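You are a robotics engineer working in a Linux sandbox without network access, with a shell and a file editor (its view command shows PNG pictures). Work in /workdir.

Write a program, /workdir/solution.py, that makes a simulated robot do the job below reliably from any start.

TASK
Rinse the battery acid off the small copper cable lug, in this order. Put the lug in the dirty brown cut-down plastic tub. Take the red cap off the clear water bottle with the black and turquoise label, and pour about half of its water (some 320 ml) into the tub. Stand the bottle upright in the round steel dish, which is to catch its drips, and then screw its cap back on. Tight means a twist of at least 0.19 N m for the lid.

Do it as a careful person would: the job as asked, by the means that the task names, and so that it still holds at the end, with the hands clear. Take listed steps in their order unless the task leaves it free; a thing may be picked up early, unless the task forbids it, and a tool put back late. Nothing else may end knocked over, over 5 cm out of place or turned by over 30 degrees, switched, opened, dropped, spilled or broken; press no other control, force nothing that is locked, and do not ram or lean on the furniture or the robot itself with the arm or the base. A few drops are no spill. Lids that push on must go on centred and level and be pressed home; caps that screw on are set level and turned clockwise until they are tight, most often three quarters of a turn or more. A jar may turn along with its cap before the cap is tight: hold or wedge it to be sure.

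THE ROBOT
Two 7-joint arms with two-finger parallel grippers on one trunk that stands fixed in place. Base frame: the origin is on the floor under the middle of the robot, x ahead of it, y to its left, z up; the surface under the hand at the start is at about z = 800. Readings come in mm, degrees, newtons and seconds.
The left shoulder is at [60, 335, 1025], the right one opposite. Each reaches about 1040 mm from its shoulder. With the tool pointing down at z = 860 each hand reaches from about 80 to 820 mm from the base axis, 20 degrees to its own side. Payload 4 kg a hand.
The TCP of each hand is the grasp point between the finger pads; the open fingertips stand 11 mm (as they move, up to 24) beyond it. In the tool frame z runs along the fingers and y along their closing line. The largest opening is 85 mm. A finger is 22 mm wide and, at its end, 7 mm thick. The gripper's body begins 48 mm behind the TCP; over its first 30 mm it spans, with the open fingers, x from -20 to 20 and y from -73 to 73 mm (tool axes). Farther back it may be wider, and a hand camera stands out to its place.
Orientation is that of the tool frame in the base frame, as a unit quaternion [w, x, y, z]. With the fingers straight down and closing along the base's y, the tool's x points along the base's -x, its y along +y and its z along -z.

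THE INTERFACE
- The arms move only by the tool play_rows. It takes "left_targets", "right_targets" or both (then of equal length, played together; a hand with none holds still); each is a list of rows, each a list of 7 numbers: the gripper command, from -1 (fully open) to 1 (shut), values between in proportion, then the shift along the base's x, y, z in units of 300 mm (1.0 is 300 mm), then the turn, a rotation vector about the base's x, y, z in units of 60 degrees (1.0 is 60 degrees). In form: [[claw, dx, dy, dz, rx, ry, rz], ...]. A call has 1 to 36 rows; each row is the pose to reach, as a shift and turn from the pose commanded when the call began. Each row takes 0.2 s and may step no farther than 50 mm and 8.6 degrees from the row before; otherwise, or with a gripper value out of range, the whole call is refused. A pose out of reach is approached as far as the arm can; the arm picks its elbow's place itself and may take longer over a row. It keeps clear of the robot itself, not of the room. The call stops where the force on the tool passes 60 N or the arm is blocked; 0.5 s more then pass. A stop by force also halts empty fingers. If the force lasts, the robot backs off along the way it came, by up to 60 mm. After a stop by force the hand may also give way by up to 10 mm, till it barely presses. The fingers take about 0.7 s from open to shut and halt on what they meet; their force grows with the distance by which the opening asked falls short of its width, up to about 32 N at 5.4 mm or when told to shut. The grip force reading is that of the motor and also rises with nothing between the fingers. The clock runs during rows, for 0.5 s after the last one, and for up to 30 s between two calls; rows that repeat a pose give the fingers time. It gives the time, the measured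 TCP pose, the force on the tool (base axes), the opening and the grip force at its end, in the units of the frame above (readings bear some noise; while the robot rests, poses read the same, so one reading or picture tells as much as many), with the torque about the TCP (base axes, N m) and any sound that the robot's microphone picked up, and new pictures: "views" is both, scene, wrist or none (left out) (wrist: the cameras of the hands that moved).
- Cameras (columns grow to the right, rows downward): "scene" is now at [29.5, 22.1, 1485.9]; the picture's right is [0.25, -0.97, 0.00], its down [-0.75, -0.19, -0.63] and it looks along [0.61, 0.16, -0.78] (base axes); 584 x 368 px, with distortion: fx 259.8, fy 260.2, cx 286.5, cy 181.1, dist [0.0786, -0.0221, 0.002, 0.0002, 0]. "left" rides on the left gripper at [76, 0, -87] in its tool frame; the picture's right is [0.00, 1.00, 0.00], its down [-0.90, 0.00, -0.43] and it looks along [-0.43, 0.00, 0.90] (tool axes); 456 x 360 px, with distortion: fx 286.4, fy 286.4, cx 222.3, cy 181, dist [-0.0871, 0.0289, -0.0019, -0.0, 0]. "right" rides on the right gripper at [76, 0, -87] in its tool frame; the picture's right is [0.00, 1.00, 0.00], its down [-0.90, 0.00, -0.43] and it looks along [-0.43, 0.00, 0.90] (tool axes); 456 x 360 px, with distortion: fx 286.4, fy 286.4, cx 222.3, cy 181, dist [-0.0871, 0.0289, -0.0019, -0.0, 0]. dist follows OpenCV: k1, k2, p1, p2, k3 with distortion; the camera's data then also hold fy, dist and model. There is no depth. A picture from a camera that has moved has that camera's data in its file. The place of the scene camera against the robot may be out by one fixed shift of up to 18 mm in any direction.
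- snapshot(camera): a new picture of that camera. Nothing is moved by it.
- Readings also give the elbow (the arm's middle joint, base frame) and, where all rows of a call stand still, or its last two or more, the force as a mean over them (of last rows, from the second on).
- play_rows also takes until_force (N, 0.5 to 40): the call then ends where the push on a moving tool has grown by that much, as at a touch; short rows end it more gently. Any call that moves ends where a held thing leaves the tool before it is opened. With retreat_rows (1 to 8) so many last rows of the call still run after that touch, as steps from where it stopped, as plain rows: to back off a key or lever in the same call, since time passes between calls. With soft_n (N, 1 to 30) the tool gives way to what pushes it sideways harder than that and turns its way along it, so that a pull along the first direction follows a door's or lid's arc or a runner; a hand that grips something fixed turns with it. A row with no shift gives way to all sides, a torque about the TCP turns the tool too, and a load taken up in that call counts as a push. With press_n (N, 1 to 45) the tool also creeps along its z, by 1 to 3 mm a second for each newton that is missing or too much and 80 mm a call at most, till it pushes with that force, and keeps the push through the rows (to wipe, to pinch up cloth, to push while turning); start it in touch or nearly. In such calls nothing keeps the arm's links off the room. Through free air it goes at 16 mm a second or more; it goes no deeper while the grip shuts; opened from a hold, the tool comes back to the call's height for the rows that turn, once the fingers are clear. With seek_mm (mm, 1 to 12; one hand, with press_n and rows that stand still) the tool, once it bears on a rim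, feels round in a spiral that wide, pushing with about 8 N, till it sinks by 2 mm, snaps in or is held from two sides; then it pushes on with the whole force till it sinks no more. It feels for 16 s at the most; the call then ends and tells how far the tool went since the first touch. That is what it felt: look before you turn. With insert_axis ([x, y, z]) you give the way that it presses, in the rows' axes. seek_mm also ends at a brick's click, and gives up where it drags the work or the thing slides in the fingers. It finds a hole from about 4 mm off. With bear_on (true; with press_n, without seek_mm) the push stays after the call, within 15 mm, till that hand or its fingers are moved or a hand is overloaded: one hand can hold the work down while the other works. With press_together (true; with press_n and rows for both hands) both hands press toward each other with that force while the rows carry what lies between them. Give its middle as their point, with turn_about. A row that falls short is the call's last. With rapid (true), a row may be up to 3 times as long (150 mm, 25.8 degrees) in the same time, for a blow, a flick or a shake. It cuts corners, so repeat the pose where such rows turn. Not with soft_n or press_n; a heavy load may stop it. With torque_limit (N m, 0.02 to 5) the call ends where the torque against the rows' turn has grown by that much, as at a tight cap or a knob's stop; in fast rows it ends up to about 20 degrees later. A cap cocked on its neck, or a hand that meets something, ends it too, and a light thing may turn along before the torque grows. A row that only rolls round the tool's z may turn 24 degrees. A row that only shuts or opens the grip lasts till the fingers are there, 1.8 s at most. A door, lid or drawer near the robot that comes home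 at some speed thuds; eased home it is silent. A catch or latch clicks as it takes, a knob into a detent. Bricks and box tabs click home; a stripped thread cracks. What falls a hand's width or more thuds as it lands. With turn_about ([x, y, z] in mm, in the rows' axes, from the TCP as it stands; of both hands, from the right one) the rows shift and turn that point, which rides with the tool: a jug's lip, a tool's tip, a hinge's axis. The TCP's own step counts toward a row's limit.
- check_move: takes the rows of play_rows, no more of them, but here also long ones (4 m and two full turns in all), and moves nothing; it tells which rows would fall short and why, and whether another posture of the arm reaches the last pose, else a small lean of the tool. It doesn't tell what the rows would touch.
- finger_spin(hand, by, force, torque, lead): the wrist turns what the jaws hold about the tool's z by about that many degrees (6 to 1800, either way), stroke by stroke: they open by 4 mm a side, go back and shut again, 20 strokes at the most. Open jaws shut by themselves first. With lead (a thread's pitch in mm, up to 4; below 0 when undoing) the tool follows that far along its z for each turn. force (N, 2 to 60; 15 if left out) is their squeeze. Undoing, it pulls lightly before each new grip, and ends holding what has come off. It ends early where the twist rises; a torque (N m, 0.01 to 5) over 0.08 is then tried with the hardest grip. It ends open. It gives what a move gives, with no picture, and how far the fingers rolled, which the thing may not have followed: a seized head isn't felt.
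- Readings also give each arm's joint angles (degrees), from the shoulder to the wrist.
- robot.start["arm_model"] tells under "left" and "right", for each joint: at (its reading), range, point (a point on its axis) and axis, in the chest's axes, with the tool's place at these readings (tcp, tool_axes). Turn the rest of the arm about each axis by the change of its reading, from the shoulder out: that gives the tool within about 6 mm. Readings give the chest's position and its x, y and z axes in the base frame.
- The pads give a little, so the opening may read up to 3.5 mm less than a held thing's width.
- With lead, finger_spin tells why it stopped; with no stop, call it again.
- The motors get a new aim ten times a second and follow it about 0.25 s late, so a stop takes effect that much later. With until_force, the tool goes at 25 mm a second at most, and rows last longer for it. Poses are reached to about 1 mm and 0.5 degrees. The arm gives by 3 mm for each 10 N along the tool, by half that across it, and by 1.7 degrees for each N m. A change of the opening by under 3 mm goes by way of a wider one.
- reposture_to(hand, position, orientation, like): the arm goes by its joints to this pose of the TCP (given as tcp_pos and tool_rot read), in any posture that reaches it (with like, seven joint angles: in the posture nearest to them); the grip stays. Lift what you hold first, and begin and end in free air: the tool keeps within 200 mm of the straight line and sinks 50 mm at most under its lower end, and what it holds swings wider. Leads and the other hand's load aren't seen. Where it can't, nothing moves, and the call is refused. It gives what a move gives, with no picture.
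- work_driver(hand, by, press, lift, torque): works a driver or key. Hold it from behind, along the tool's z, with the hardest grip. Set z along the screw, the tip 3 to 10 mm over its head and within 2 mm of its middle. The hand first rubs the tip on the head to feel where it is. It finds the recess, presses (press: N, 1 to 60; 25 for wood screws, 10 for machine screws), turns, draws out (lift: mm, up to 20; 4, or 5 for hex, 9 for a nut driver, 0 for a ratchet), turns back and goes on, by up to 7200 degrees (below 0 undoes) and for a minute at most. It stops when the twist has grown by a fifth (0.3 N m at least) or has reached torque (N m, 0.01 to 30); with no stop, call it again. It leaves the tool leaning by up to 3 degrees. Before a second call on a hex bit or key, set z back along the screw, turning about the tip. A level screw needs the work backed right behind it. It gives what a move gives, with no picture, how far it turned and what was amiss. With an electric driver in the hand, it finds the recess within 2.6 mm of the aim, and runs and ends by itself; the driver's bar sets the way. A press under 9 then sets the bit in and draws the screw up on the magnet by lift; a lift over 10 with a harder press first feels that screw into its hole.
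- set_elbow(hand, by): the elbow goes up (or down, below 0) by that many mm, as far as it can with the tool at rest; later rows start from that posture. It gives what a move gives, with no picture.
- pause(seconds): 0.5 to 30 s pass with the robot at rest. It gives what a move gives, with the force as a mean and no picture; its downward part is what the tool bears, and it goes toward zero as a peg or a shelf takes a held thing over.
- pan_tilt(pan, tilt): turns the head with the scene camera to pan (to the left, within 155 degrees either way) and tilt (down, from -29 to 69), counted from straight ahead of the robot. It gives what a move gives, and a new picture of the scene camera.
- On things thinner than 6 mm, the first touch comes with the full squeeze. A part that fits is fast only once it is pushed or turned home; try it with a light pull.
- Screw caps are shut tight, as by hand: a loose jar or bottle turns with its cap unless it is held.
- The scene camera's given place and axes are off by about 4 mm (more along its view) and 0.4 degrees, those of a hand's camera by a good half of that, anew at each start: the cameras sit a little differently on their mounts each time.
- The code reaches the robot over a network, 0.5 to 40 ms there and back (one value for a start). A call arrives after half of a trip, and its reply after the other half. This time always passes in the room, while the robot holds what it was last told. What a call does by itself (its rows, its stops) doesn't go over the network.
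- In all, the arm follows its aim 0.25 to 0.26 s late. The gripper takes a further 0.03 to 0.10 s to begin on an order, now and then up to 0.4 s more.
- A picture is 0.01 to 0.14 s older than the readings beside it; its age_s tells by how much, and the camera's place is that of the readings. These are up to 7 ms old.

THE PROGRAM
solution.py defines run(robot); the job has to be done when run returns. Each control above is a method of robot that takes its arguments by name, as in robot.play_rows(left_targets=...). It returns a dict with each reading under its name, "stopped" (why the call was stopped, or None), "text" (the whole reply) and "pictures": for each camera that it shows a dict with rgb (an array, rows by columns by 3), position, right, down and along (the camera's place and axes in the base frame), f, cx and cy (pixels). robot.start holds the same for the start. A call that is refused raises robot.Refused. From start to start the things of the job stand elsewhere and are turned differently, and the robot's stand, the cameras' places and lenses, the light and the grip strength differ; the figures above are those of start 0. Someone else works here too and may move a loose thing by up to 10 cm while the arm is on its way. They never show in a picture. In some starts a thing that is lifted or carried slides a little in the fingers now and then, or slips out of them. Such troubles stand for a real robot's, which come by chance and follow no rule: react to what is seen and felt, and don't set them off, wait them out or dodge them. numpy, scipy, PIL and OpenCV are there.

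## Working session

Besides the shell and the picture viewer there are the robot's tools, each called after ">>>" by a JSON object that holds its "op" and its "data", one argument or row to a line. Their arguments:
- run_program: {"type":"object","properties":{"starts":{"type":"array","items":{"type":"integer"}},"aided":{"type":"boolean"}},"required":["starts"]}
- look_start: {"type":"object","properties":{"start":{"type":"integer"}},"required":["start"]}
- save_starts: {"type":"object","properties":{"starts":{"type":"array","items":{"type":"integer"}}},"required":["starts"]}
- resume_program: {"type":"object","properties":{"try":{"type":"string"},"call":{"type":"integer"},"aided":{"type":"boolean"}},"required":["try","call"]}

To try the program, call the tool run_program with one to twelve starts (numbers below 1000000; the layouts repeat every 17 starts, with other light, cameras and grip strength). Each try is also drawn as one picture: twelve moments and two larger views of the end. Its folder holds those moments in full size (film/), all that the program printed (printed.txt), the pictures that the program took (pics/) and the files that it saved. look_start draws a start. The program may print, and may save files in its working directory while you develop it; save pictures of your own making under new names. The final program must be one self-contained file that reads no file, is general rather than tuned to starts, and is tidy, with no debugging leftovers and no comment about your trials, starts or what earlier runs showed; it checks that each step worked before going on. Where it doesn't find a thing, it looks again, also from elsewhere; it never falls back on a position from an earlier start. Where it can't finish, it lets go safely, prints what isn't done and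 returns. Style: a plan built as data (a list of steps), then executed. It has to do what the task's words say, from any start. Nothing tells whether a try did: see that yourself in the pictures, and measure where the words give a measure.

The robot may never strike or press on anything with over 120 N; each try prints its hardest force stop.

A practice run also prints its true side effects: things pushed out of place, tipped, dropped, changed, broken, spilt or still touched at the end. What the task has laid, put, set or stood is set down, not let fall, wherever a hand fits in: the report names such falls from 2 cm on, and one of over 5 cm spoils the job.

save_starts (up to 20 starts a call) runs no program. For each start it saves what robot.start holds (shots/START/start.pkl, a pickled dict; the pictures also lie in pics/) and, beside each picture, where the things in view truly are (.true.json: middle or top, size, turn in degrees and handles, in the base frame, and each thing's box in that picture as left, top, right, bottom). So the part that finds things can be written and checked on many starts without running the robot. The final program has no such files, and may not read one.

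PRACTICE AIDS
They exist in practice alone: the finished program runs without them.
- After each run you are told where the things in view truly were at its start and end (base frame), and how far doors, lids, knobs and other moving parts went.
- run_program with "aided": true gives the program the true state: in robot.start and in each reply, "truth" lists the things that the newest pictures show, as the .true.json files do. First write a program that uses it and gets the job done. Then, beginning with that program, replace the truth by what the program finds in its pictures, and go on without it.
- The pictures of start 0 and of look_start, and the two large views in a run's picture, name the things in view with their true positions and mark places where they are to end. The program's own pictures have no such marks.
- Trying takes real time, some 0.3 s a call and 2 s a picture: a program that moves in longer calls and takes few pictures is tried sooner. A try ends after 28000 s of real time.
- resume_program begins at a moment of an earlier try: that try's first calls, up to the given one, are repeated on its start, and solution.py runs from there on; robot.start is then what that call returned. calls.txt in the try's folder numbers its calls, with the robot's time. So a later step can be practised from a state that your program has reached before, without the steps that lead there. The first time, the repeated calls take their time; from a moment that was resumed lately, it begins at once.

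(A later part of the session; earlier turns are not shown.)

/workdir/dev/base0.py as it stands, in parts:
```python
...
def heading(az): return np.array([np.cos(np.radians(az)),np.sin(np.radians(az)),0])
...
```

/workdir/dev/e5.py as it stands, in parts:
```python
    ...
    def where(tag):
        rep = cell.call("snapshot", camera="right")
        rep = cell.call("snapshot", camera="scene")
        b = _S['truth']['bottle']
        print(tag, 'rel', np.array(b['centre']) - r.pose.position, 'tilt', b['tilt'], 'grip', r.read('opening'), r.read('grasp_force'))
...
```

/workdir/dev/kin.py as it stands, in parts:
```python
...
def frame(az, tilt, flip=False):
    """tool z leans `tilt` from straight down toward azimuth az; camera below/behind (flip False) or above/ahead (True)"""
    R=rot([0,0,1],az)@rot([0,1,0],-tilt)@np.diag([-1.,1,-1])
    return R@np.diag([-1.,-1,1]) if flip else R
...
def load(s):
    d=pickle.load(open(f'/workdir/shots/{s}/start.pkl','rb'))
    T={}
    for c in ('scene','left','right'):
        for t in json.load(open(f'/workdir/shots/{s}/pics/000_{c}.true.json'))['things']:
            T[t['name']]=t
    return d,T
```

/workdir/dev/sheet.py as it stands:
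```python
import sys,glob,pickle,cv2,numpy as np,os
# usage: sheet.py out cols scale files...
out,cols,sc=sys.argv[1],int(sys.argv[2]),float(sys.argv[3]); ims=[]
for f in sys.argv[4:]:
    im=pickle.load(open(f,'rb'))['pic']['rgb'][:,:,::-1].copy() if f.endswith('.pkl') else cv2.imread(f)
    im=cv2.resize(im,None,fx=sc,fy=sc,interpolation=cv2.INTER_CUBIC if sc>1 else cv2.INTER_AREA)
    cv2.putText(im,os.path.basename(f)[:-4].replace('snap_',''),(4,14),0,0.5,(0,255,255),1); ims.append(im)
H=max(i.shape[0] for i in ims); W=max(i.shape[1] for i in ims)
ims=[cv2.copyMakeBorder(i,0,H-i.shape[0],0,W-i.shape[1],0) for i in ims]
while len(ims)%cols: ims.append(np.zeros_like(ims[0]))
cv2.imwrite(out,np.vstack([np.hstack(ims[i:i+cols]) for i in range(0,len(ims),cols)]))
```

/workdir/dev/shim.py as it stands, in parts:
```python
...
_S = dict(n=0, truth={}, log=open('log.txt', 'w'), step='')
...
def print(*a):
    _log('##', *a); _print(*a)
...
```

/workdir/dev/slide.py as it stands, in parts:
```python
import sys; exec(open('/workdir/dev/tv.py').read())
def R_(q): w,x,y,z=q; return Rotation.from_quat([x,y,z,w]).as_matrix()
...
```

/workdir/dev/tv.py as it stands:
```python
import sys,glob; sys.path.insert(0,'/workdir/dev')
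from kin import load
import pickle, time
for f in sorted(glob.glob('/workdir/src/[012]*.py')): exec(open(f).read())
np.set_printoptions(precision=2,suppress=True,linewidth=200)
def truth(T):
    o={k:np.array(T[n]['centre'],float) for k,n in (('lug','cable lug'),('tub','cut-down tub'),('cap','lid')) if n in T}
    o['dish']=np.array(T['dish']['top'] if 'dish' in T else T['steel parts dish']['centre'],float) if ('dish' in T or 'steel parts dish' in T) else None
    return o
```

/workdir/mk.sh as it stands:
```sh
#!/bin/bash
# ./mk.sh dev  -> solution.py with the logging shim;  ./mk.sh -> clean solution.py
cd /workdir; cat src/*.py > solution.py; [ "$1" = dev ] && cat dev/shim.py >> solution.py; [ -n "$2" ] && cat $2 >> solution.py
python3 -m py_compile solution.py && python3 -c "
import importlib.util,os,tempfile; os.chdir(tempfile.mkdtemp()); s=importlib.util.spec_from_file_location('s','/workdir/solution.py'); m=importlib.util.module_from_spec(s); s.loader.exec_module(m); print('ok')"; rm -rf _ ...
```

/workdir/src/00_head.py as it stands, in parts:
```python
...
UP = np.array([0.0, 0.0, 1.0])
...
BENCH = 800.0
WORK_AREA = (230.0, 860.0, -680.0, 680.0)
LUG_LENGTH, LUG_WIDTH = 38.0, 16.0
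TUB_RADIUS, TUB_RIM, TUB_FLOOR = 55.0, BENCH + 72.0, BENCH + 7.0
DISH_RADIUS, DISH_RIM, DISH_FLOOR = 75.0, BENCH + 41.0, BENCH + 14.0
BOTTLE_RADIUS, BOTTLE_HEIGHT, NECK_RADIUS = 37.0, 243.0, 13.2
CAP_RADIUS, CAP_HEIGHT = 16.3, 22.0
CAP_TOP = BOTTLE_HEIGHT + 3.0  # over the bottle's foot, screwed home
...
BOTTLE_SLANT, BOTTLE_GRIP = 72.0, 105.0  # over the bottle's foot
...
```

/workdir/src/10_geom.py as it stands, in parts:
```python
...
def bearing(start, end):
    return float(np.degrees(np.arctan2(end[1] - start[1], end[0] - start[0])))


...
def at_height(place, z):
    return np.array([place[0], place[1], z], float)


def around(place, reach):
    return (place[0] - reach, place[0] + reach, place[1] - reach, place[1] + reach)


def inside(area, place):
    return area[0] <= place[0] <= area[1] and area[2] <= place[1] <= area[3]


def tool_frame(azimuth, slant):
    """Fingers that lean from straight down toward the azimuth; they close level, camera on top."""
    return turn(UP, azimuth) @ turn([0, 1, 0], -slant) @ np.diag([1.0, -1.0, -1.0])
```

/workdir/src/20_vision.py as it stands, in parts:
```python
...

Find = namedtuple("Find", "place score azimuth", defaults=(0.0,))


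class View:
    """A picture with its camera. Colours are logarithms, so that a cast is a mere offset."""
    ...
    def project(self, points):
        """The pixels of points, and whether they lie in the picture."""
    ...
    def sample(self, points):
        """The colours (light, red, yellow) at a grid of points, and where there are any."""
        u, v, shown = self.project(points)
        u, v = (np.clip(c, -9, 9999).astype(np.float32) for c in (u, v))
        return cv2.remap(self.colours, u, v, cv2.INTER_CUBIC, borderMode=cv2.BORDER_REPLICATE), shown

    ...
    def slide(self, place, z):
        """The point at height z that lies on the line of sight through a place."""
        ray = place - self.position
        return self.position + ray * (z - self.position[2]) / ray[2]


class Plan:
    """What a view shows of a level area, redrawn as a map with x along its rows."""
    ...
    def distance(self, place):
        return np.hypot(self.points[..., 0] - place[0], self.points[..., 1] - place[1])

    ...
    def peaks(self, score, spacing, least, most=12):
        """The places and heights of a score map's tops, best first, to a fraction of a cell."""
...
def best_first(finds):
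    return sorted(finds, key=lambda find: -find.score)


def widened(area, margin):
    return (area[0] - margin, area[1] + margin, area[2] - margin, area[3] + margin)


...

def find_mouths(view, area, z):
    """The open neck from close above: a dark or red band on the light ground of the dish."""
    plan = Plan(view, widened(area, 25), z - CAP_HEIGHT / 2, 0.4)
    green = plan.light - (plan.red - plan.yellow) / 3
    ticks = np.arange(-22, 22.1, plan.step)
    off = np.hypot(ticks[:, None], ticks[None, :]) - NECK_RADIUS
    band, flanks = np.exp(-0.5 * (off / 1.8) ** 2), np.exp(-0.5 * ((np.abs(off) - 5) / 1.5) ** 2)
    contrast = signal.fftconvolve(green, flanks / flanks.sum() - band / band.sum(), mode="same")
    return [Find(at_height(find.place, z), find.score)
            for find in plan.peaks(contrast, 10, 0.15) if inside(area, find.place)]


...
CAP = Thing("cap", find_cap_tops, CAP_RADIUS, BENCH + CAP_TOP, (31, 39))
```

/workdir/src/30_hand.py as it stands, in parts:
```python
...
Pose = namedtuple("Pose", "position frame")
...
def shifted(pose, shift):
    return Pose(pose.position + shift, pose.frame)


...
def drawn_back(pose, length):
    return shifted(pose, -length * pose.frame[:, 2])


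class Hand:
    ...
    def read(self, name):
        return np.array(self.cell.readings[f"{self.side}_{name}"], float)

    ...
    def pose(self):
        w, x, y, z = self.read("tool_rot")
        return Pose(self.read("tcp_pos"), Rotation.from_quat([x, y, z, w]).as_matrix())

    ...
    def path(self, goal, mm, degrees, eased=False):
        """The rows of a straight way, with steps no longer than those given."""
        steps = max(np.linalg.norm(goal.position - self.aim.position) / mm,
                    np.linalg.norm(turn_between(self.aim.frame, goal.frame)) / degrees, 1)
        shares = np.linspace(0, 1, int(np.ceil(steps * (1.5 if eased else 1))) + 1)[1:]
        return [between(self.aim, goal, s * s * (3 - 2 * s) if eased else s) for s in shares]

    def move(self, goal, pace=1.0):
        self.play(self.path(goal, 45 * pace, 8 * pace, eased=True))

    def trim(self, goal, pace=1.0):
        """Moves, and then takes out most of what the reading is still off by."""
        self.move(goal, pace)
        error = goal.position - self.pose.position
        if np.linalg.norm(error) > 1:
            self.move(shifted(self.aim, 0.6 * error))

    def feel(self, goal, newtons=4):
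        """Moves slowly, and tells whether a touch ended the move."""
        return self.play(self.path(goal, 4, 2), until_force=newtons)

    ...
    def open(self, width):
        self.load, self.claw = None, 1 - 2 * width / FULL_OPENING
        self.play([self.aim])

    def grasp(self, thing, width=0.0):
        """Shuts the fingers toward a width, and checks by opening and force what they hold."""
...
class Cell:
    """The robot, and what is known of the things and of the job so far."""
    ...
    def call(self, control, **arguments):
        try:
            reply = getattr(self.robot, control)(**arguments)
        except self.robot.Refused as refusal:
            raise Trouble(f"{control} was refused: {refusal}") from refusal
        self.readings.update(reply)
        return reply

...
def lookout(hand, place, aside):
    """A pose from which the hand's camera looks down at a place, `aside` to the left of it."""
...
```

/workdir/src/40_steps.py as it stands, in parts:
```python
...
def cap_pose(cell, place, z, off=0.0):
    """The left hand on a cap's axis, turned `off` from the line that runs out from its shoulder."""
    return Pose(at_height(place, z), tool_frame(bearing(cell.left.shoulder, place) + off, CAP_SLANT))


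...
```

View /workdir/view/s6.png

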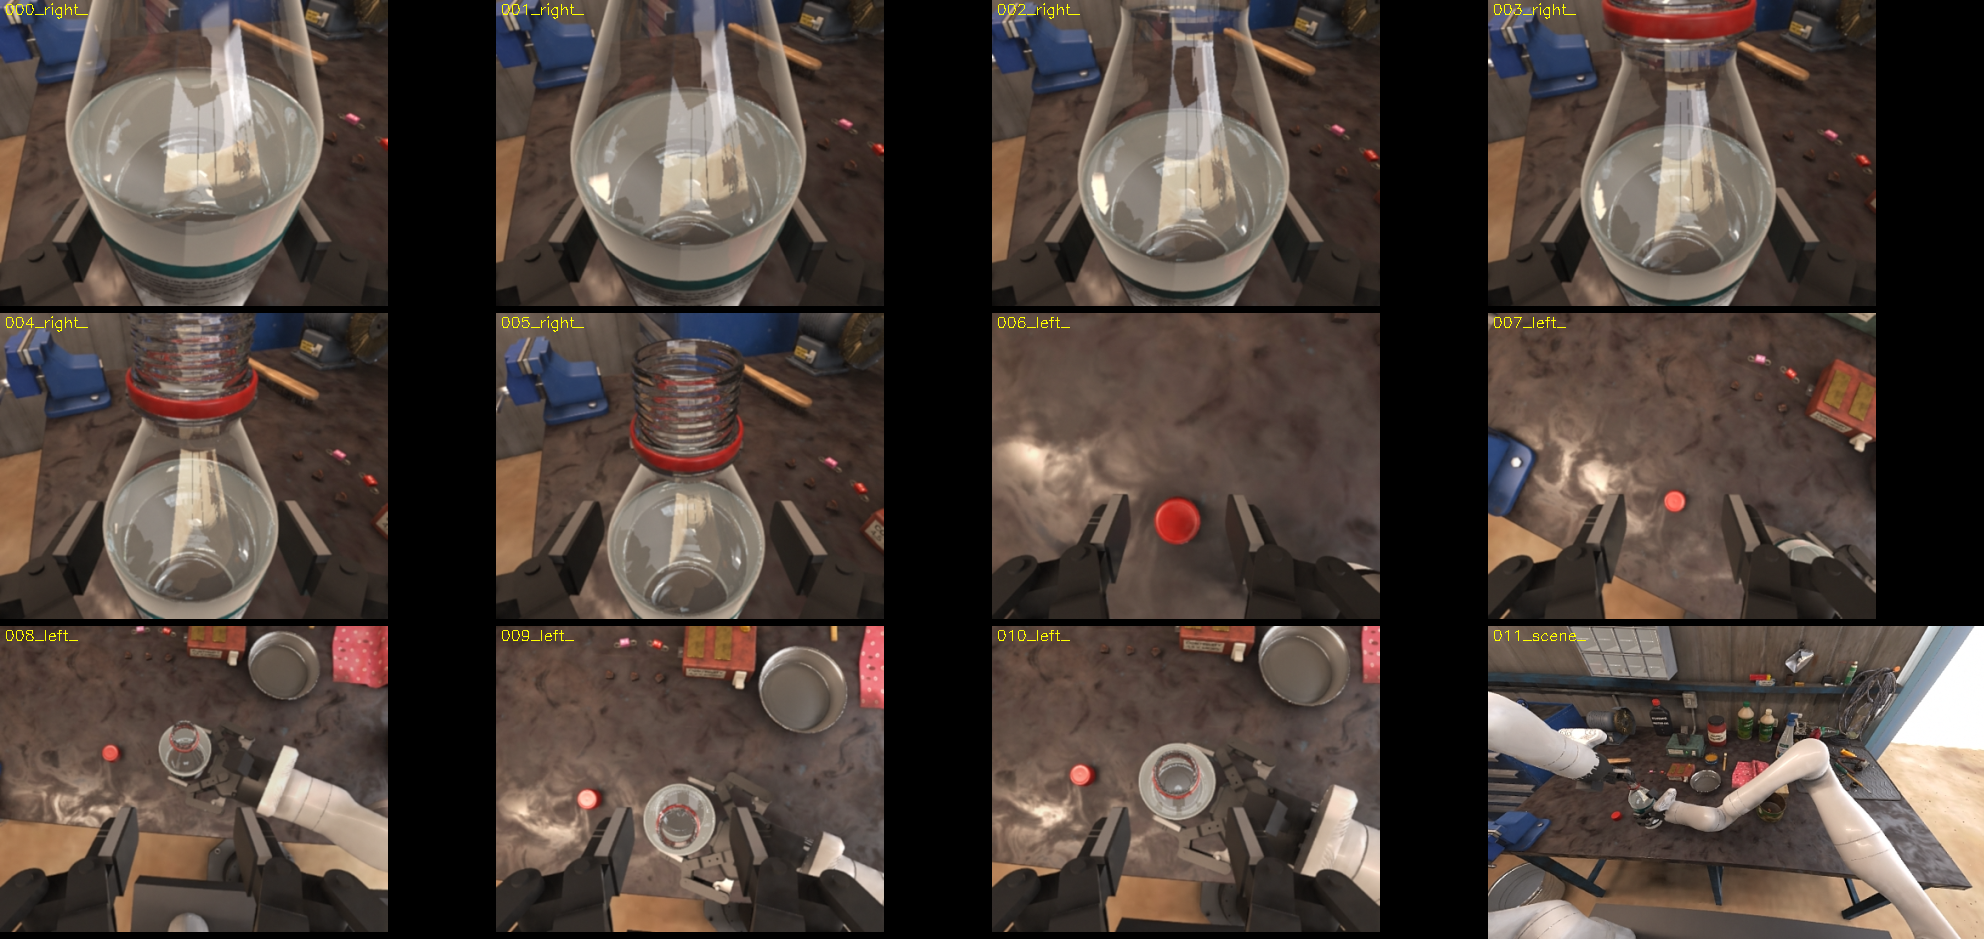

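```bash
cd /workdir && grep "until_force" runs/012_start6/log.txt | cut -c1-200; tail -2 runs/012_start6/calls.txt; cat > dev/e7.py <<'EOF'

def run(robot):
    cell = Cell(robot); r = cell.right; l = cell.left
    l.open(50)
    A = 105
    spot_ = np.array([530., 520., 0.]); place = np.array([448., 519, 811])
    l.move(cap_pose(cell, spot_, 1100))
    for k in range(4):
        zc = (811, 817)[k % 2]; zn = (817, 811)[k % 2]
        g = Pose(at_height(place, zc), tool_frame(A, -30)); g = drawn_back(g, 14 if k % 2 == 0 else 9)
        rel = g.frame.T @ (at_height(place, zc) - g.position)
        l.move(shifted(g, 60 * UP))
        l.trim(shifted(g, 25 * UP), 0.5)
        print('touch', l.feel(g, 3), l.pose.position - g.position)
        l.grasp(CAP)
        l.move(shifted(l.aim, 50 * UP), 0.5)
        f = tool_frame(A, 60); p = Pose(at_height(spot_, zn) - f @ rel, f)
        l.move(shifted(p, 45 * UP), 0.8)
        l.move(shifted(p, 15 * UP), 0.5)
        print('put', l.feel(shifted(p, -6 * UP), 3), l.pose.position - p.position, l.read('opening'))
        l.open(50)
        l.move(shifted(p, 60 * UP), 0.6)
        l.move(cap_pose(cell, spot_, 890)); cell.call("snapshot", camera="left")
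        t = _S['truth']['lid']; print(t); place = np.array(t['centre'], float)
        l.move(cap_pose(cell, spot_ + [30, 20, 0], 900, 30)); cell.call("snapshot", camera="left")
        l.move(lookout(l, spot_, 0)); cell.call("snapshot", camera="left")
EOF
./mk.sh dev dev/e7.py
```

```text
 141.1 play_r l 7 {'until_force': 3} p[449.6 520.7 825.8] w34.3/34 e[ 204  484 1390] F[-0.6 -0.6  1.2] T[-0.02, -0.02, 0.03] q[-45  30 -25 136 -39 -19  42]
104 150.4 s snapshot
105 150.4 s snapshot
ok
```

>>> {"op": "resume_program", "data": {
  "try": "012_start6",
  "call": 105,
  "aided": true
}}

```text
start 6: the program ran to its end; ended at 271 s after 69 calls; force stops 0; side effects: battery water tipped; spilled 426 ml or g; something was spilt; picture: runs/013_start6/film.png
truly, at the start (base frame, mm): cable lug middle [469.0, -436.0, 805.0], turned -78.0 degrees; cut-down tub middle [518.0, -128.0, 837.0], turned 165.0 degrees; deionised water bottle middle [437.0, 363.0, 921.0], turned -131.0 degrees; dish top [655.0, 178.0, 814.0], turned 102.0 degrees; lid middle [437.0, 363.0, 1035.0], turned -131.0 degrees; tester switch middle [668.0, 282.0, 824.0], turned to -17.9 degrees (shut -18.0, open 18.0)
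truly, at the end (base frame, mm): cut-down tub middle [519.0, -129.0, 837.0], turned 164.0 degrees; deionised water bottle middle [362.0, 506.0, 837.0], turned 62.0 degrees; dish top [655.0, 178.0, 814.0], turned 102.0 degrees; lid middle [528.0, 521.0, 811.0], turned 146.0 degrees; tester switch middle [668.0, 282.0, 824.0], turned to -17.9 degrees (shut -18.0, open 18.0); new carbon brush middle [670.0, 420.0, 807.0], turned -50.0 degrees; new carbon brush middle [670.0, 465.0, 807.0], turned -70.0 degrees; new carbon brush middle [670.0, 510.0, 807.0], turned -90.0 degrees; steel parts dish middle [655.0, 178.0, 821.0], turned 102.0 degrees; 50 amp fuse link middle [735.0, 430.0, 804.0], turned -108.0 degrees; 30 amp fuse link middle [735.0, 490.0, 804.0], turned -78.0 degrees; growler switch middle [866.0, 284.0, 840.0], turned to -17.9 degrees (shut -18.0, open 18.0)
truly, parts that move: tester switch turns from -18 (shut) to 18 (open) degrees: -17.9 at the start, -17.9 to -17.9 on the way, -17.9 at the end; growler switch turns from -18 (shut) to 18 (open) degrees: -17.9 at the start, -17.9 to -17.9 on the way, -17.9 at the end; vice jaw slides from 0 (shut) to 80 (open) mm: 0 at the start, 0 to 0 on the way, 0 at the end; vice screw bar turns from 0 (shut) to 200 (open) degrees: 0 at the start, 0 to 0 on the way, 0 at the end
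touch True [-0.6 -0.4  0.5]
put True [ 1.  -0.5 -0.6] 34.4
{'centre': [526.0, 521.0, 817.0], 'yaw': -165.0, 'tilt': 90, 'foot_top_z': [793.0, 842.0]}
touch False [-0.   0.4  0.2]
put True [ 1.3 -0.4  5.6] 34.5
{'centre': [530.0, 520.0, 811.0], 'yaw': -123.0, 'tilt': 180, 'foot_top_z': [800.0, 822.0]}
touch True [-1.   0.5  0.7]
put True [0.4 0.5 1.3] 34.0
{'centre': [525.0, 521.0, 817.0], 'yaw': -165.0, 'tilt': 90, 'foot_top_z': [793.0, 841.0]}
touch False [-1.  -1.  -0.7]
put True [ 0.1 -1.1  5.9] 34.3
{'centre': [528.0, 521.0, 811.0], 'yaw': 146.0, 'tilt': 0, 'foot_top_z': [800.0, 822.0]}
```

```bash
cd /workdir && python3 dev/sheet.py view/s7.png 3 0.9 runs/013_start6/snap_0*; sed -n '2,30p' runs/013_start6/log.txt | cut -c1-200
```

```text
 153.4 play_r l 7  p[ 531.2  519.1 1099.5] w49.9/0 e[ 118  324 1441] F[-0.4  0.1  0.4] T[-0.01, -0.01, -0.01] q[ 14   7  42  98 -10  47   9]
 157.8 play_r l 19  p[446.6 524.4 882.7] w49.9/0 e[ 333  426 1330] F[-0.5  0.6  0.9] T[-0.03, 0.02, 0.02] q[-18  43  44  96 -50  83 -24]
 158.9 play_r l 3  p[447.1 524.2 848.5] w49.9/0 e[ 345  438 1310] F[-0.1  0.1 -0.2] T[-0.02, -0.02, 0.01] q[-19  46  43  97 -52  80 -22]
 159.8 play_r l 2  p[446.8 525.5 848.1] w49.9/0 e[ 348  435 1309] F[0.2 0.1 0.5] T[-0.01, 0.0, 0.01] q[-19  46  43  97 -52  80 -22]
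 162.1 play_r l 7 {'until_force': 3} p[445.6 525.4 823.6] w49.9/0 e[ 356  444 1299] F[-0.3 -0.2 -0.1] T[0.0, 0.04, -0.03] q[-20  49  42  98 -54  78 -19]
      > stopped in row 7 (left hand): the force on the tool changed by as much as was asked; the commanded pose now lies on the row's line, as far along as the tool got
## touch True [-0.6 -0.4  0.5]
 163.2 play_r l 1  p[445.7 526.2 825.7] w34.4/33 e[ 359  446 1299] F[-0.5  1.7  5.1] T[-0.01, 0.07, -0.01] q[-20  49  42  98 -54  78 -20]
 164.6 play_r l 4  p[445.9 524.7 872.8] w34.4/33 e[ 332  431 1323] F[ 0.9 -0.3  0.6] T[0.04, 0.01, 0.0] q[-19  44  43  96 -50  82 -24]
 170.2 play_r l 22  p[534.2 507.9 867.5] w34.4/34 e[ 372   76 1149] F[-0.6 -0.2 -0.6] T[-0.03, 0.04, -0.01] q[  40   72   65   86   -2   61 -100]
 171.1 play_r l 2  p[534.4 508.2 837.6] w34.4/34 e[ 379   86 1138] F[0.4 0.  0.4] T[0.01, -0.04, -0.03] q[  39   74   60   85    0   59 -105]
 172.9 play_r l 6 {'until_force': 3} p[534.1 507.8 823.4] w34.4/33 e[ 383   91 1138] F[-0.4 -0.3  0.1] T[-0.02, -0.01, 0.0] q[  38   74   57   85    3   58 -109]
      > stopped in row 6 (left hand): the force on the tool changed by as much as was asked; the commanded pose now lies on the row's line, as far along as the tool got
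## put True [ 1.  -0.5 -0.6] 34.4
 173.8 play_r l 1  p[534.1 507.8 823.4] w50.5/0 e[ 383   91 1138] F[ 0.6  0.5 -0.2] T[0.0, -0.01, -0.01] q[  38   74   57   85    3   58 -109]
 175.1 play_r l 4  p[533.4 508.9 884.2] w50.5/0 e[ 371   94 1181] F[ 0.6  0.4 -1. ] T[0.04, 0.02, -0.02] q[  38   67   60   86    6   62 -105]
 179.1 play_r l 17  p[531.4 520.6 890.8] w50.5/0 e[ 198  426 1409] F[-0.1  1.   0.6] T[0.0, 0.0, -0.01] q[-33  24 -14 120  38   9 -36]
 179.1 snap 0 left tub [ 519. -129.  837.] y164.0 t0; bottle [434. 405. 923.] y-81.0 t22; lid [526. 521. 817.] y-165.0 t90; dish [655. 178. 821.] y102.0 t0
## {'centre': [526.0, 521.0, 817.0], 'yaw': -165.0, 'tilt': 90, 'foot_top_z': [793.0, 842.0]}
 180.8 play_r l 6  p[559.5 539.7 900.6] w50.5/0 e[ 256  340 1396] F[ 0.5  0.5 -0.1] T[0.01, 0.01, -0.01] q[ -2  28  15 109  30  22 -64]
 180.8 snap 1 left tub [ 519. -129.  837.] y164.0 t0; bottle [434. 405. 923.] y-81.0 t22; lid [526. 521. 817.] y-165.0 t90; dish [655. 178. 821.] y102.0 t0
 183.6 play_r l 11  p[ 443.1  486.4 1200.9] w50.5/0 e[   5  320 1442] F[0.5 0.3 0.2] T[0.0, 0.01, 0.02] q[-16  -8   5  93   1  65   0]
 183.6 snap 2 left tub [ 519. -129.  837.] y164.0 t0; bottle [434. 405. 923.] y-81.0 t22; lid [526. 521. 817.] y-165.0 t90; dish [655. 178. 821.] y102.0 t0
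 188.0 play_r l 19  p[524.6 526.3 884.5] w50.5/0 e[ 302  490 1327] F[0.7 0.2 0.3] T[0.02, -0.03, -0.01] q[-32  44  12  82 -36  75 -47]
 189.1 play_r l 3  p[524.9 525.9 849.5] w50.5/0 e[ 312  499 1313] F[0.4 0.1 0.4] T[-0.01, 0.0, 0.02] q[-33  46  12  83 -37  71 -44]
 191.0 play_r l 7 {'until_force': 3} p[524.8 525.7 825. ] w50.5/0 e[ 321  506 1304] F[ 0.5 -0.5  0.2] T[0.0, -0.01, -0.01] q[-33  48  11  84 -38  68 -42]
## touch False [-0.   0.4  0.2]
 192.2 play_r l 1  p[524.7 525.6 825.5] w34.5/34 e[ 322  503 1301] F[ 1.1 -0.9  1.5] T[0.03, 0.04, -0.01] q[-33  48  11  84 -38  68 -42]
 193.5 play_r l 4  p[525.2 524.5 874.9] w34.5/34 e[ 307  492 1325] F[ 1.1 -0.4 -0.9] T[-0.01, -0.03, 0.01] q[-32  44  12  82 -37  74 -46]
```

View /workdir/view/s7.png

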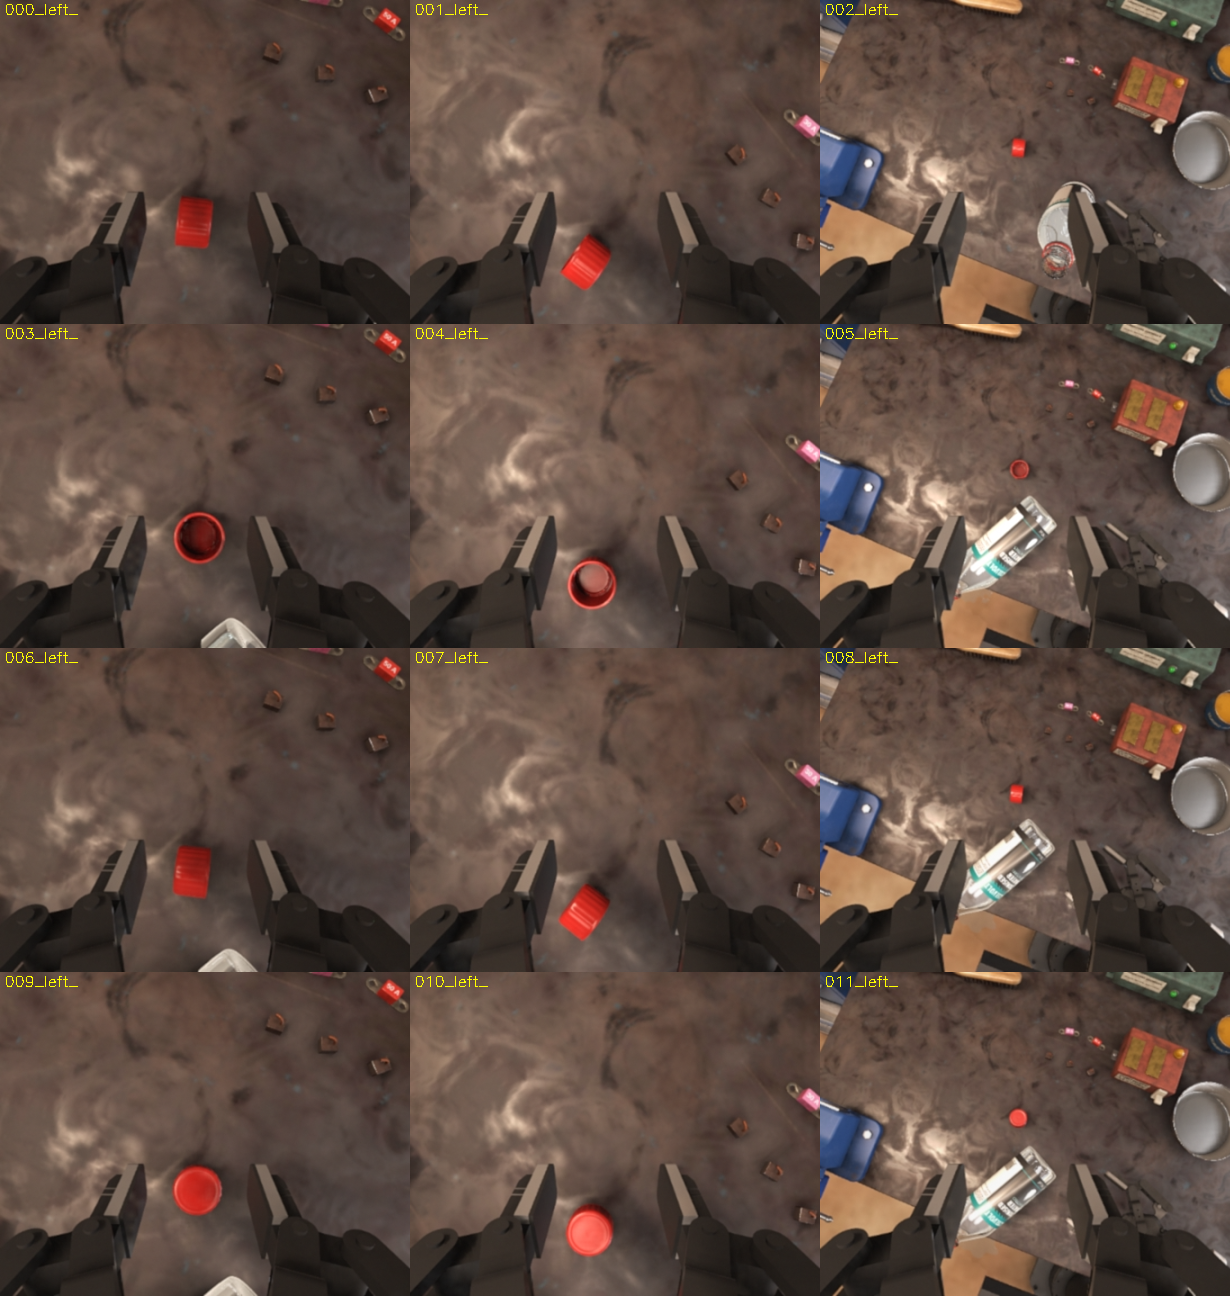

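```bash
cd /workdir
cat > dev/free.py <<'EOF'
import json,glob,numpy as np,collections
D=collections.defaultdict(list)
for s in range(17):
    seen={}
    for f in glob.glob(f'/workdir/shots/{s}/pics/*.true.json'):
        j=json.load(open(f)); j=j if isinstance(j,list) else j.get('things',j)
        for t in j:
            p=t.get('centre',t.get('top'))
            if p: seen[(t['name'],round(p[0]),round(p[1]))]=t
    for (n,x,y),t in seen.items(): D[n].append((x,y,t.get('size')))
for n,v in D.items():
    a=np.array([q[:2] for q in v]); print(f"{n:28s} n={len(v):3d} x {a[:,0].min()}..{a[:,0].max()} y {a[:,1].min()}..{a[:,1].max()} size {v[0][2]}")
EOF
python3 dev/free.py | cut -c1-130
```

```text
cable lug                    n= 17 x 360..597 y -437..57 size [38.0, 16.0, 10.0]
cut-down tub                 n= 17 x 417..577 y -331..149 size [114.0, 111.0, 74.0]
deionised water bottle       n= 17 x 354..547 y 22..401 size [76.0, 76.0, 243.0]
dish                         n= 16 x 604..740 y 40..279 size [94.0, 94.0]
lid                          n= 17 x 354..547 y 22..401 size [35.0, 35.0, 22.0]
tester switch                n=  2 x 668..668 y 282..382 size None
steel parts dish             n=  6 x 604..675 y 32..279 size [150.0, 146.0, 42.0]
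```

```bash
cd /workdir && cat > dev/maps.py <<'EOF'
exec(open('/workdir/dev/tv.py').read())
ims=[]
for s in (0,1,2,3,4,5,6,7,8,10,12,15):
    st=pickle.load(open(f'/workdir/shots/{s}/start.pkl','rb')); v=View(st['pictures']['scene'])
    x,y=np.arange(900,200,-4.),np.arange(900,-700,-4.)
    P=np.stack(np.broadcast_arrays(x[:,None],y[None,:],800.),-1)
    u,w,sh=v.project(P); im=cv2.remap(st['pictures']['scene']['rgb'][:,:,::-1].copy(),u.astype('f4'),w.astype('f4'),cv2.INTER_LINEAR)*sh[...,None].astype('u1')
    for yy in (400,500,600): cv2.circle(im,(int((900-yy)/4),int((900-470)/4)),3,(0,255,0),-1)
    cv2.putText(im,str(s),(3,14),0,.5,(0,255,255),1); ims.append(im)
cv2.imwrite('/workdir/view/maps.png',np.vstack([np.hstack(ims[i:i+3]) for i in range(0,12,3)]))
EOF
python3 dev/maps.py
```

```text
(no output)
```

View /workdir/view/maps.png

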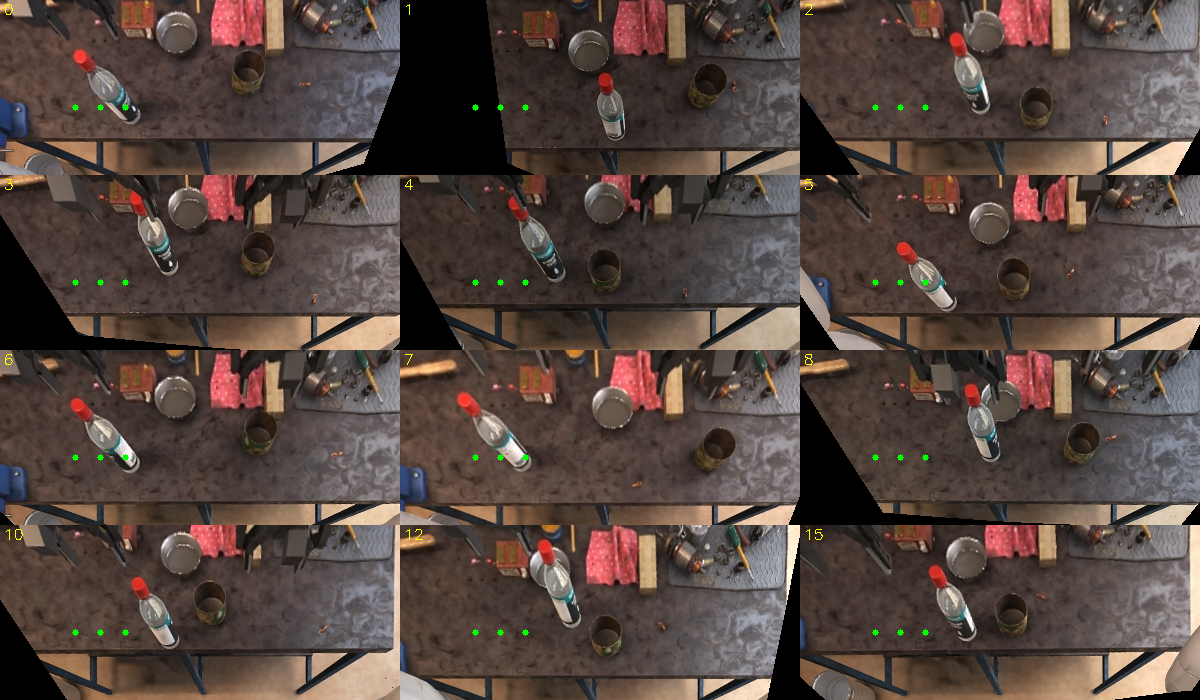

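```bash
cd /workdir && cat > dev/band.py <<'EOF'
exec(open('/workdir/dev/tv.py').read())
def R_(q): w,x,y,z=q; return Rotation.from_quat([x,y,z,w]).as_matrix()
ims=[]
for f in sorted(glob.glob('/workdir/runs/012_start6/snap_00[0-5]*')):
    d=pickle.load(open(f,'rb')); s=d['state']; v=View(d['pic']); b=np.array(d['truth']['bottle']['centre'],float)
    facing=bearing(b,v.position); row=[]
    for rad,hs in ((37,np.arange(175,95,-.5)),(15.5,np.arange(250,190,-.375))):
        P=np.array([[at_height(b+rad*heading(facing+a),BENCH+h) for a in np.arange(-80,81,1.)] for h in hs])
        u,w,sh=v.project(P); row.append(cv2.remap(d['pic']['rgb'][:,:,::-1].copy(),u.astype('f4'),w.astype('f4'),cv2.INTER_LINEAR)*sh[...,None].astype('u1'))
        c,sh=v.sample(P); m=(sh&((c[...,1]<-0.25) if rad>20 else (c[...,1]>0.7)))[:,50:111].mean(1)
        print(rad, hs[m>0.5][[0,-1]] if (m>0.5).any() else None, 'red', np.median(c[...,1][:,50:111][m>0.5]) if (m>0.5).any() else None, end=' | ')
    print(np.array(s['right_tcp_pos'])-b)
    ims.append(np.vstack(row))
cv2.imwrite('/workdir/view/band.png',np.hstack(ims))
EOF
python3 dev/band.py
```

```text
37 [140. 133.] red -0.46208656 | 15.5 None red None | [ -1.2  -2.4 -15.9]
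37 [139. 134.] red -0.34168786 | 15.5 None red None | [-0.9 -2.  -6.3]
37 None red None | 15.5 None red None | [-0.8 -2.6  5. ]
37 [137.5 135. ] red -0.2931344 | 15.5 [222.25 218.5 ] red 1.1389741 | [-0.4 -2.9 14.8]
37 None red None | 15.5 [222.62 219.25] red 1.2390835 | [-0.6 -3.  28.8]
37 None red None | 15.5 [223.38 218.88] red 1.1909797 | [-0.1 -2.7 45. ]
```

View /workdir/view/band.png

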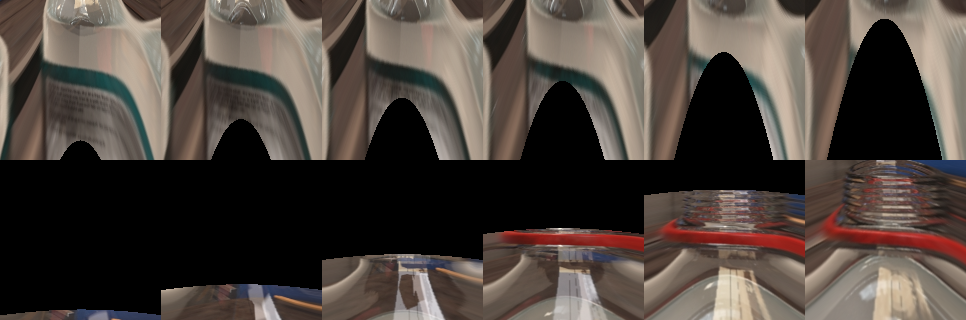

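```bash
cd /workdir && python3 - <<'EOF'
import re
p='src/20_vision.py'; s=open(p).read()
s=s.replace('''Find = namedtuple("Find", "place score azimuth", defaults=(0.0,))
''','''Find = namedtuple("Find", "place score azimuth lie", defaults=(0.0, "upright"))
''')
i=s.index('def find_mouths'); 
s=s[:i]+'''def find_loose_caps(view, area):
    """Red spots of a cap's size on the bench, and how they lie; the azimuth is a lying one's axis."""
    z = BENCH + 14
    grain = view.grain(np.array([np.mean(area[:2]), np.mean(area[2:]), z]))
    plan = Plan(view, widened(area, 50), z, 0.6 * grain)
    red = ndimage.gaussian_filter(plan.red + np.minimum(plan.yellow, 0), 1.0)
    red = plan.shown * (red - np.median(red[plan.shown] if plan.shown.any() else 0))
    blobs, count = ndimage.label(ndimage.binary_fill_holes(red > 0.4))
    found = []
    for blob in (blobs == number for number in range(1, count + 1)):
        size = blob.sum() * plan.step ** 2
        place = plan.points[blob].mean(0)
        if not 600 < size < 1700 or not inside(area, place):
            continue
        spreads, directions = np.linalg.eigh(np.cov(plan.points[blob][:, :2].T))
        oblong = np.sqrt(spreads[1] / spreads[0])
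        rings = np.array([[at_height(view.slide(place, BENCH + CAP_HEIGHT / 2) + radius * heading(a), BENCH + CAP_HEIGHT)
                           for a in range(0, 360, 10)] for radius in np.arange(8, 17, 0.5)])
        light, reddish, yellowish = np.moveaxis(view.sample(rings)[0], -1, 0)
        glow = light + (2 * reddish + yellowish) / 3
        hollow = np.percentile(np.max(np.maximum.accumulate(glow[::-1]) - glow[::-1], axis=0), 70)
        lie = "on its side" if oblong > 1.22 else "upside down" if hollow > 0.4 else "upright"
        score = min(np.percentile(red[blob], 80), 1.0) - abs(np.log(size / 1000)) - max(oblong - 1.6, 0)
        found.append(Find(place, score, bearing((0, 0), directions[:, 0]), lie))
        DEBUG.append((round(size), round(oblong, 2), round(float(hollow), 2)))
    return best_first(find for find in found if find.score > 0.3)


def find_mouths(view, area, z=BENCH + BOTTLE_HEIGHT):
    """The open neck from above: a dark or red band on the light ground of the bottle's body."""
    plan = Plan(view, widened(area, 25), z - CAP_HEIGHT / 2, 0.4)
    green = plan.light - (plan.red - plan.yellow) / 3
    ticks = np.arange(-22, 22.1, plan.step)
    off = np.hypot(ticks[:, None], ticks[None, :]) - NECK_RADIUS
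    band, flanks = np.exp(-0.5 * (off / 1.8) ** 2), np.exp(-0.5 * ((np.abs(off) - 5) / 1.5) ** 2)
    contrast = signal.fftconvolve(green, flanks / flanks.sum() - band / band.sum(), mode="same")
    return [Find(at_height(find.place, z), find.score)
            for find in plan.peaks(contrast, 10, 0.15) if inside(area, find.place)]


def find_necks(view, area, foot):
    """The red ring that stays on an open bottle's neck, from above."""
    plan = Plan(view, widened(area, 30), foot + RING_HEIGHT, 0.5)
    red = plan.shown * np.clip(plan.red + np.minimum(plan.yellow, 0), 0, 1)
    ticks = np.arange(-25, 25.1, plan.step)
    off = np.hypot(ticks[:, None], ticks[None, :]) - RING_RADIUS
    band, within, without = (np.exp(-0.5 * ((off - at) / 1.3) ** 2) for at in (0, -7, 5))
    band, within, without = (signal.fftconvolve(red, ring / ring.sum(), mode="same") for ring in (band, within, without))
    return [find for find in plan.peaks(band - np.maximum(within, without), 20, 0.1) if inside(area, find.place)]


def bottle_marks(view, pose):
    """How far the neck's red ring and the top of the label's turquoise band are over the holding TCP."""
    upright = pose.frame @ tool_frame(0, BOTTLE_SLANT).T
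    rises = np.arange(-5.0, 125.0, 0.5)

    def redness(radius):
        side = np.array([[radius * heading(180 + a) + rise * UP for a in range(-20, 21, 2)] for rise in rises])
        colours, shown = view.sample(pose.position + side @ upright.T)
        return np.where(shown.all(1), np.median(colours[..., 1], axis=1), np.nan)

    ring = rises[redness(RING_RADIUS + 1) > 0.7]
    label = redness(BOTTLE_RADIUS)
    step = np.nan_to_num(np.convolve(label, np.repeat([1 / 8, 0, -1 / 5], [8, 2, 5]), mode="same")) * (rises < 60)
    DEBUG.append(round(float(step.max()), 2))
    return (ring.mean() if len(ring) > 3 else None), (rises[step.argmax()] if step.max() > 0.15 else None)


def clutter(view, place, reach=60):
    """The share of the ground near a place that does not show as bare bench."""
    plan = Plan(view, around(place, 3 * reach), BENCH, 2.0)
    if not plan.shown.any():
        return 1.0
    tinted = sum(np.abs(ndimage.gaussian_filter(layer, 1) - np.median(layer[plan.shown]))
                 for layer in (plan.red, plan.yellow)) > 0.2
    edged = ndimage.gaussian_gradient_magnitude(plan.light, 1) > 0.12
    return float(np.mean((tinted | edged | ~plan.shown)[plan.distance(place) < reach]))


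Thing = namedtuple("Thing", "name finder radius top widths")
LUG = Thing("lug", find_lugs, LUG_LENGTH / 2, BENCH + 10, (5, 20))
TUB = Thing("tub", find_tubs, TUB_RADIUS, TUB_RIM, None)
DISH = Thing("dish", find_dishes, DISH_RADIUS, DISH_RIM, None)
BOTTLE = Thing("bottle", find_bottles, BOTTLE_RADIUS, DISH_FLOOR + CAP_TOP, (60, 78))
CAP = Thing("cap", find_loose_caps, CAP_RADIUS, BENCH + CAP_HEIGHT, (31, 39))
DEBUG = []
'''
open(p,'w').write(s)
p='src/00_head.py'; s=open(p).read()
s=s.replace('''CAP_RADIUS, CAP_HEIGHT''','''RING_RADIUS, RING_HEIGHT = 14.5, 221.0  # the red ring under the cap
CAP_RADIUS, CAP_HEIGHT''',1)
open(p,'w').write(s)
EOF
cat > dev/t_cap.py <<'EOF'
exec(open('/workdir/dev/tv.py').read())
def R_(q): w,x,y,z=q; return Rotation.from_quat([x,y,z,w]).as_matrix()
print('loose caps')
for f in sorted(glob.glob('/workdir/runs/013_start6/snap*'))+sorted(glob.glob('/workdir/runs/012_start6/snap_0[01][016789]*'))[2:]+sorted(glob.glob('/workdir/runs/010_start7/snap_01[3-6]*')):
    d=pickle.load(open(f,'rb')); v=View(d['pic']); t=d['truth'].get('lid'); DEBUG.clear(); t0=time.time()
    fs=find_loose_caps(v,WORK_AREA if 'scene' in f or v.position[2]>1150 else around(t['centre'],110))
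    print(f[14:33], t and t['tilt'], [((x.place-t['centre'])[:2].round(1).tolist() if t else x.place, round(x.score,2), round(x.azimuth), x.lie) for x in fs], DEBUG, round(time.time()-t0,1))
print('marks')
for f in sorted(glob.glob('/workdir/runs/012_start6/snap_00[0-5]*')):
    d=pickle.load(open(f,'rb')); s=d['state']; DEBUG.clear()
    class P: position=np.array(s['right_tcp_pos']); frame=R_(s['right_tool_rot'])
    m=bottle_marks(View(d['pic']),P); print(round(P.position[2]-800), [x and round(x+P.position[2]-800,1) for x in m], DEBUG)
print('necks')
for f in sorted(glob.glob('/workdir/runs/012_start6/snap_0[01][089]_left*'))+sorted(glob.glob('/workdir/runs/010_start[1349]/snap*set_cap*'))[::2]+sorted(glob.glob('/workdir/runs/010_start6/snap_01[345]*')):
    d=pickle.load(open(f,'rb')); v=View(d['pic']); t=d['truth'].get('bottle')
    if not t: continue
    v.position+=R_(d['state']['left_tool_rot'])@d['shift']; c=np.array(t['centre'],float)
    print(f[14:33],[((x.place-c)[:2].round(1).tolist(),round(x.score,2)) for x in find_necks(v,around(c,150),c[2]-121)],'mouth',[((x.place-c)[:2].round(1).tolist(),round(x.score,2)) for x in find_mouths(v,around(c,15),c[2]+122)])
EOF
python3 dev/t_cap.py
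```

```text
loose caps
013_start6/snap_000 90 [([-1.5, 1.6], np.float64(0.93), -76, 'on its side')] [(933, np.float64(1.43), 0.08)] 0.2
013_start6/snap_001 90 [([-3.4, -1.2], np.float64(0.99), -72, 'on its side')] [(986, np.float64(1.43), 0.04)] 0.1
013_start6/snap_002 90 [([2.3, 2.1], np.float64(1.0), -70, 'on its side')] [(997, np.float64(1.39), 0.0)] 0.1
013_start6/snap_003 180 [([-0.6, 0.5], np.float64(0.87), -82, 'upside down')] [(1143, np.float64(1.04), 1.49)] 0.1
013_start6/snap_004 180 [([-3.0, -0.1], np.float64(0.81), -59, 'upside down')] [(1152, np.float64(1.1), 1.28)] 0.1
013_start6/snap_005 180 [([2.4, 1.9], np.float64(0.62), 141, 'upright')] [(1113, np.float64(1.07), 0.38)] 0.1
013_start6/snap_006 90 [([-1.6, 1.5], np.float64(0.93), -74, 'on its side')] [(930, np.float64(1.43), 0.08)] 0.2
013_start6/snap_007 90 [([-3.5, -1.6], np.float64(1.0), -71, 'on its side')] [(996, np.float64(1.41), 0.04)] 0.1
013_start6/snap_008 90 [([4.2, 4.4], np.float64(0.99), -71, 'on its side')] [(990, np.float64(1.39), 0.0)] 0.1
013_start6/snap_009 0 [([-0.3, 0.7], np.float64(0.95), -74, 'upright')] [(1056, np.float64(1.05), 0.12)] 0.1
013_start6/snap_010 0 [([-1.5, 0.3], np.float64(0.63), -54, 'upright')] [(1157, np.float64(1.14), 0.05)] 0.1
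013_start6/snap_011 0 [([2.2, 2.2], np.float64(0.67), -53, 'upright')] [(1154, np.float64(1.06), 0.03)] 0.1
012_start6/snap_006 0 [([-1.2, 1.5], np.float64(0.93), -85, 'upright')] [(1067, np.float64(1.03), 0.16)] 0.1
012_start6/snap_007 0 [([0.5, 2.0], np.float64(0.59), -77, 'upright')] [(1021, np.float64(1.09), 0.04), (695, np.float64(3.6), 0.03)] 0.2
012_start6/snap_008 0 [([3.0, 3.6], np.float64(0.49), 161, 'upright')] [(1188, np.float64(1.15), 0.06)] 0.2
012_start6/snap_009 0 [] [] 0.2
012_start6/snap_010 0 [([-0.1, -0.6], np.float64(0.62), -165, 'on its side')] [(721, np.float64(1.27), 0.06)] 0.2
012_start6/snap_011 0 [] [] 0.0
010_start7/snap_013 180 [] [] 0.2
010_start7/snap_014 180 [] [] 0.2
010_start7/snap_015 180 [([-2.5, -2.4], np.float64(0.56), 139, 'on its side')] [(1556, np.float64(1.29), 0.62), (1608, np.float64(1.7), 0.04), (1008, np.float64(1.92), 0.06)] 0.2
010_start7/snap_016 180 [([-2.6, -1.8], np.float64(0.56), 138, 'on its side')] [(1547, np.float64(1.29), 0.64), (1018, np.float64(1.92), 0.06)] 0.2
marks
105 [None, np.float64(148.6)] [0.56]
115 [None, np.float64(147.7)] [0.42]
126 [None, np.float64(151.5)] [0.27]
136 [np.float64(221.3), np.float64(152.3)] [0.41]
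150 [np.float64(223.0), None] [0.01]
166 [np.float64(223.5), None] [0.01]
necks
012_start6/snap_008 [([0.9, 1.5], 0.16), ([138.7, -31.1], 0.13)] mouth [([1.4, 1.5], 0.21)]
012_start6/snap_009 [([2.8, 2.0], 0.16)] mouth [([0.4, 2.1], 0.19)]
012_start6/snap_010 [([-0.5, 1.5], 0.15)] mouth [([1.3, 2.1], 0.26)]
010_start1/snap_018 [([-1.5, -0.4], 0.21), ([43.1, 84.3], 0.1)] mouth [([-1.0, -0.3], 0.44)]
010_start3/snap_018 [([-2.4, 0.4], 0.18), ([5.3, -51.9], 0.11)] mouth [([-2.0, 0.9], 0.39)]
010_start4/snap_018 [([-4.9, 1.4], 0.21), ([45.1, -147.3], 0.13), ([134.6, 70.5], 0.13), ([11.4, -42.5], 0.13)] mouth [([-4.7, 1.2], 0.4)]
010_start9/snap_020 [([-2.0, -0.2], 0.19)] mouth [([-1.3, 0.2], 0.44)]
010_start6/snap_013 [] mouth []
010_start6/snap_014 [] mouth []
010_start6/snap_015 [] mouth []
```

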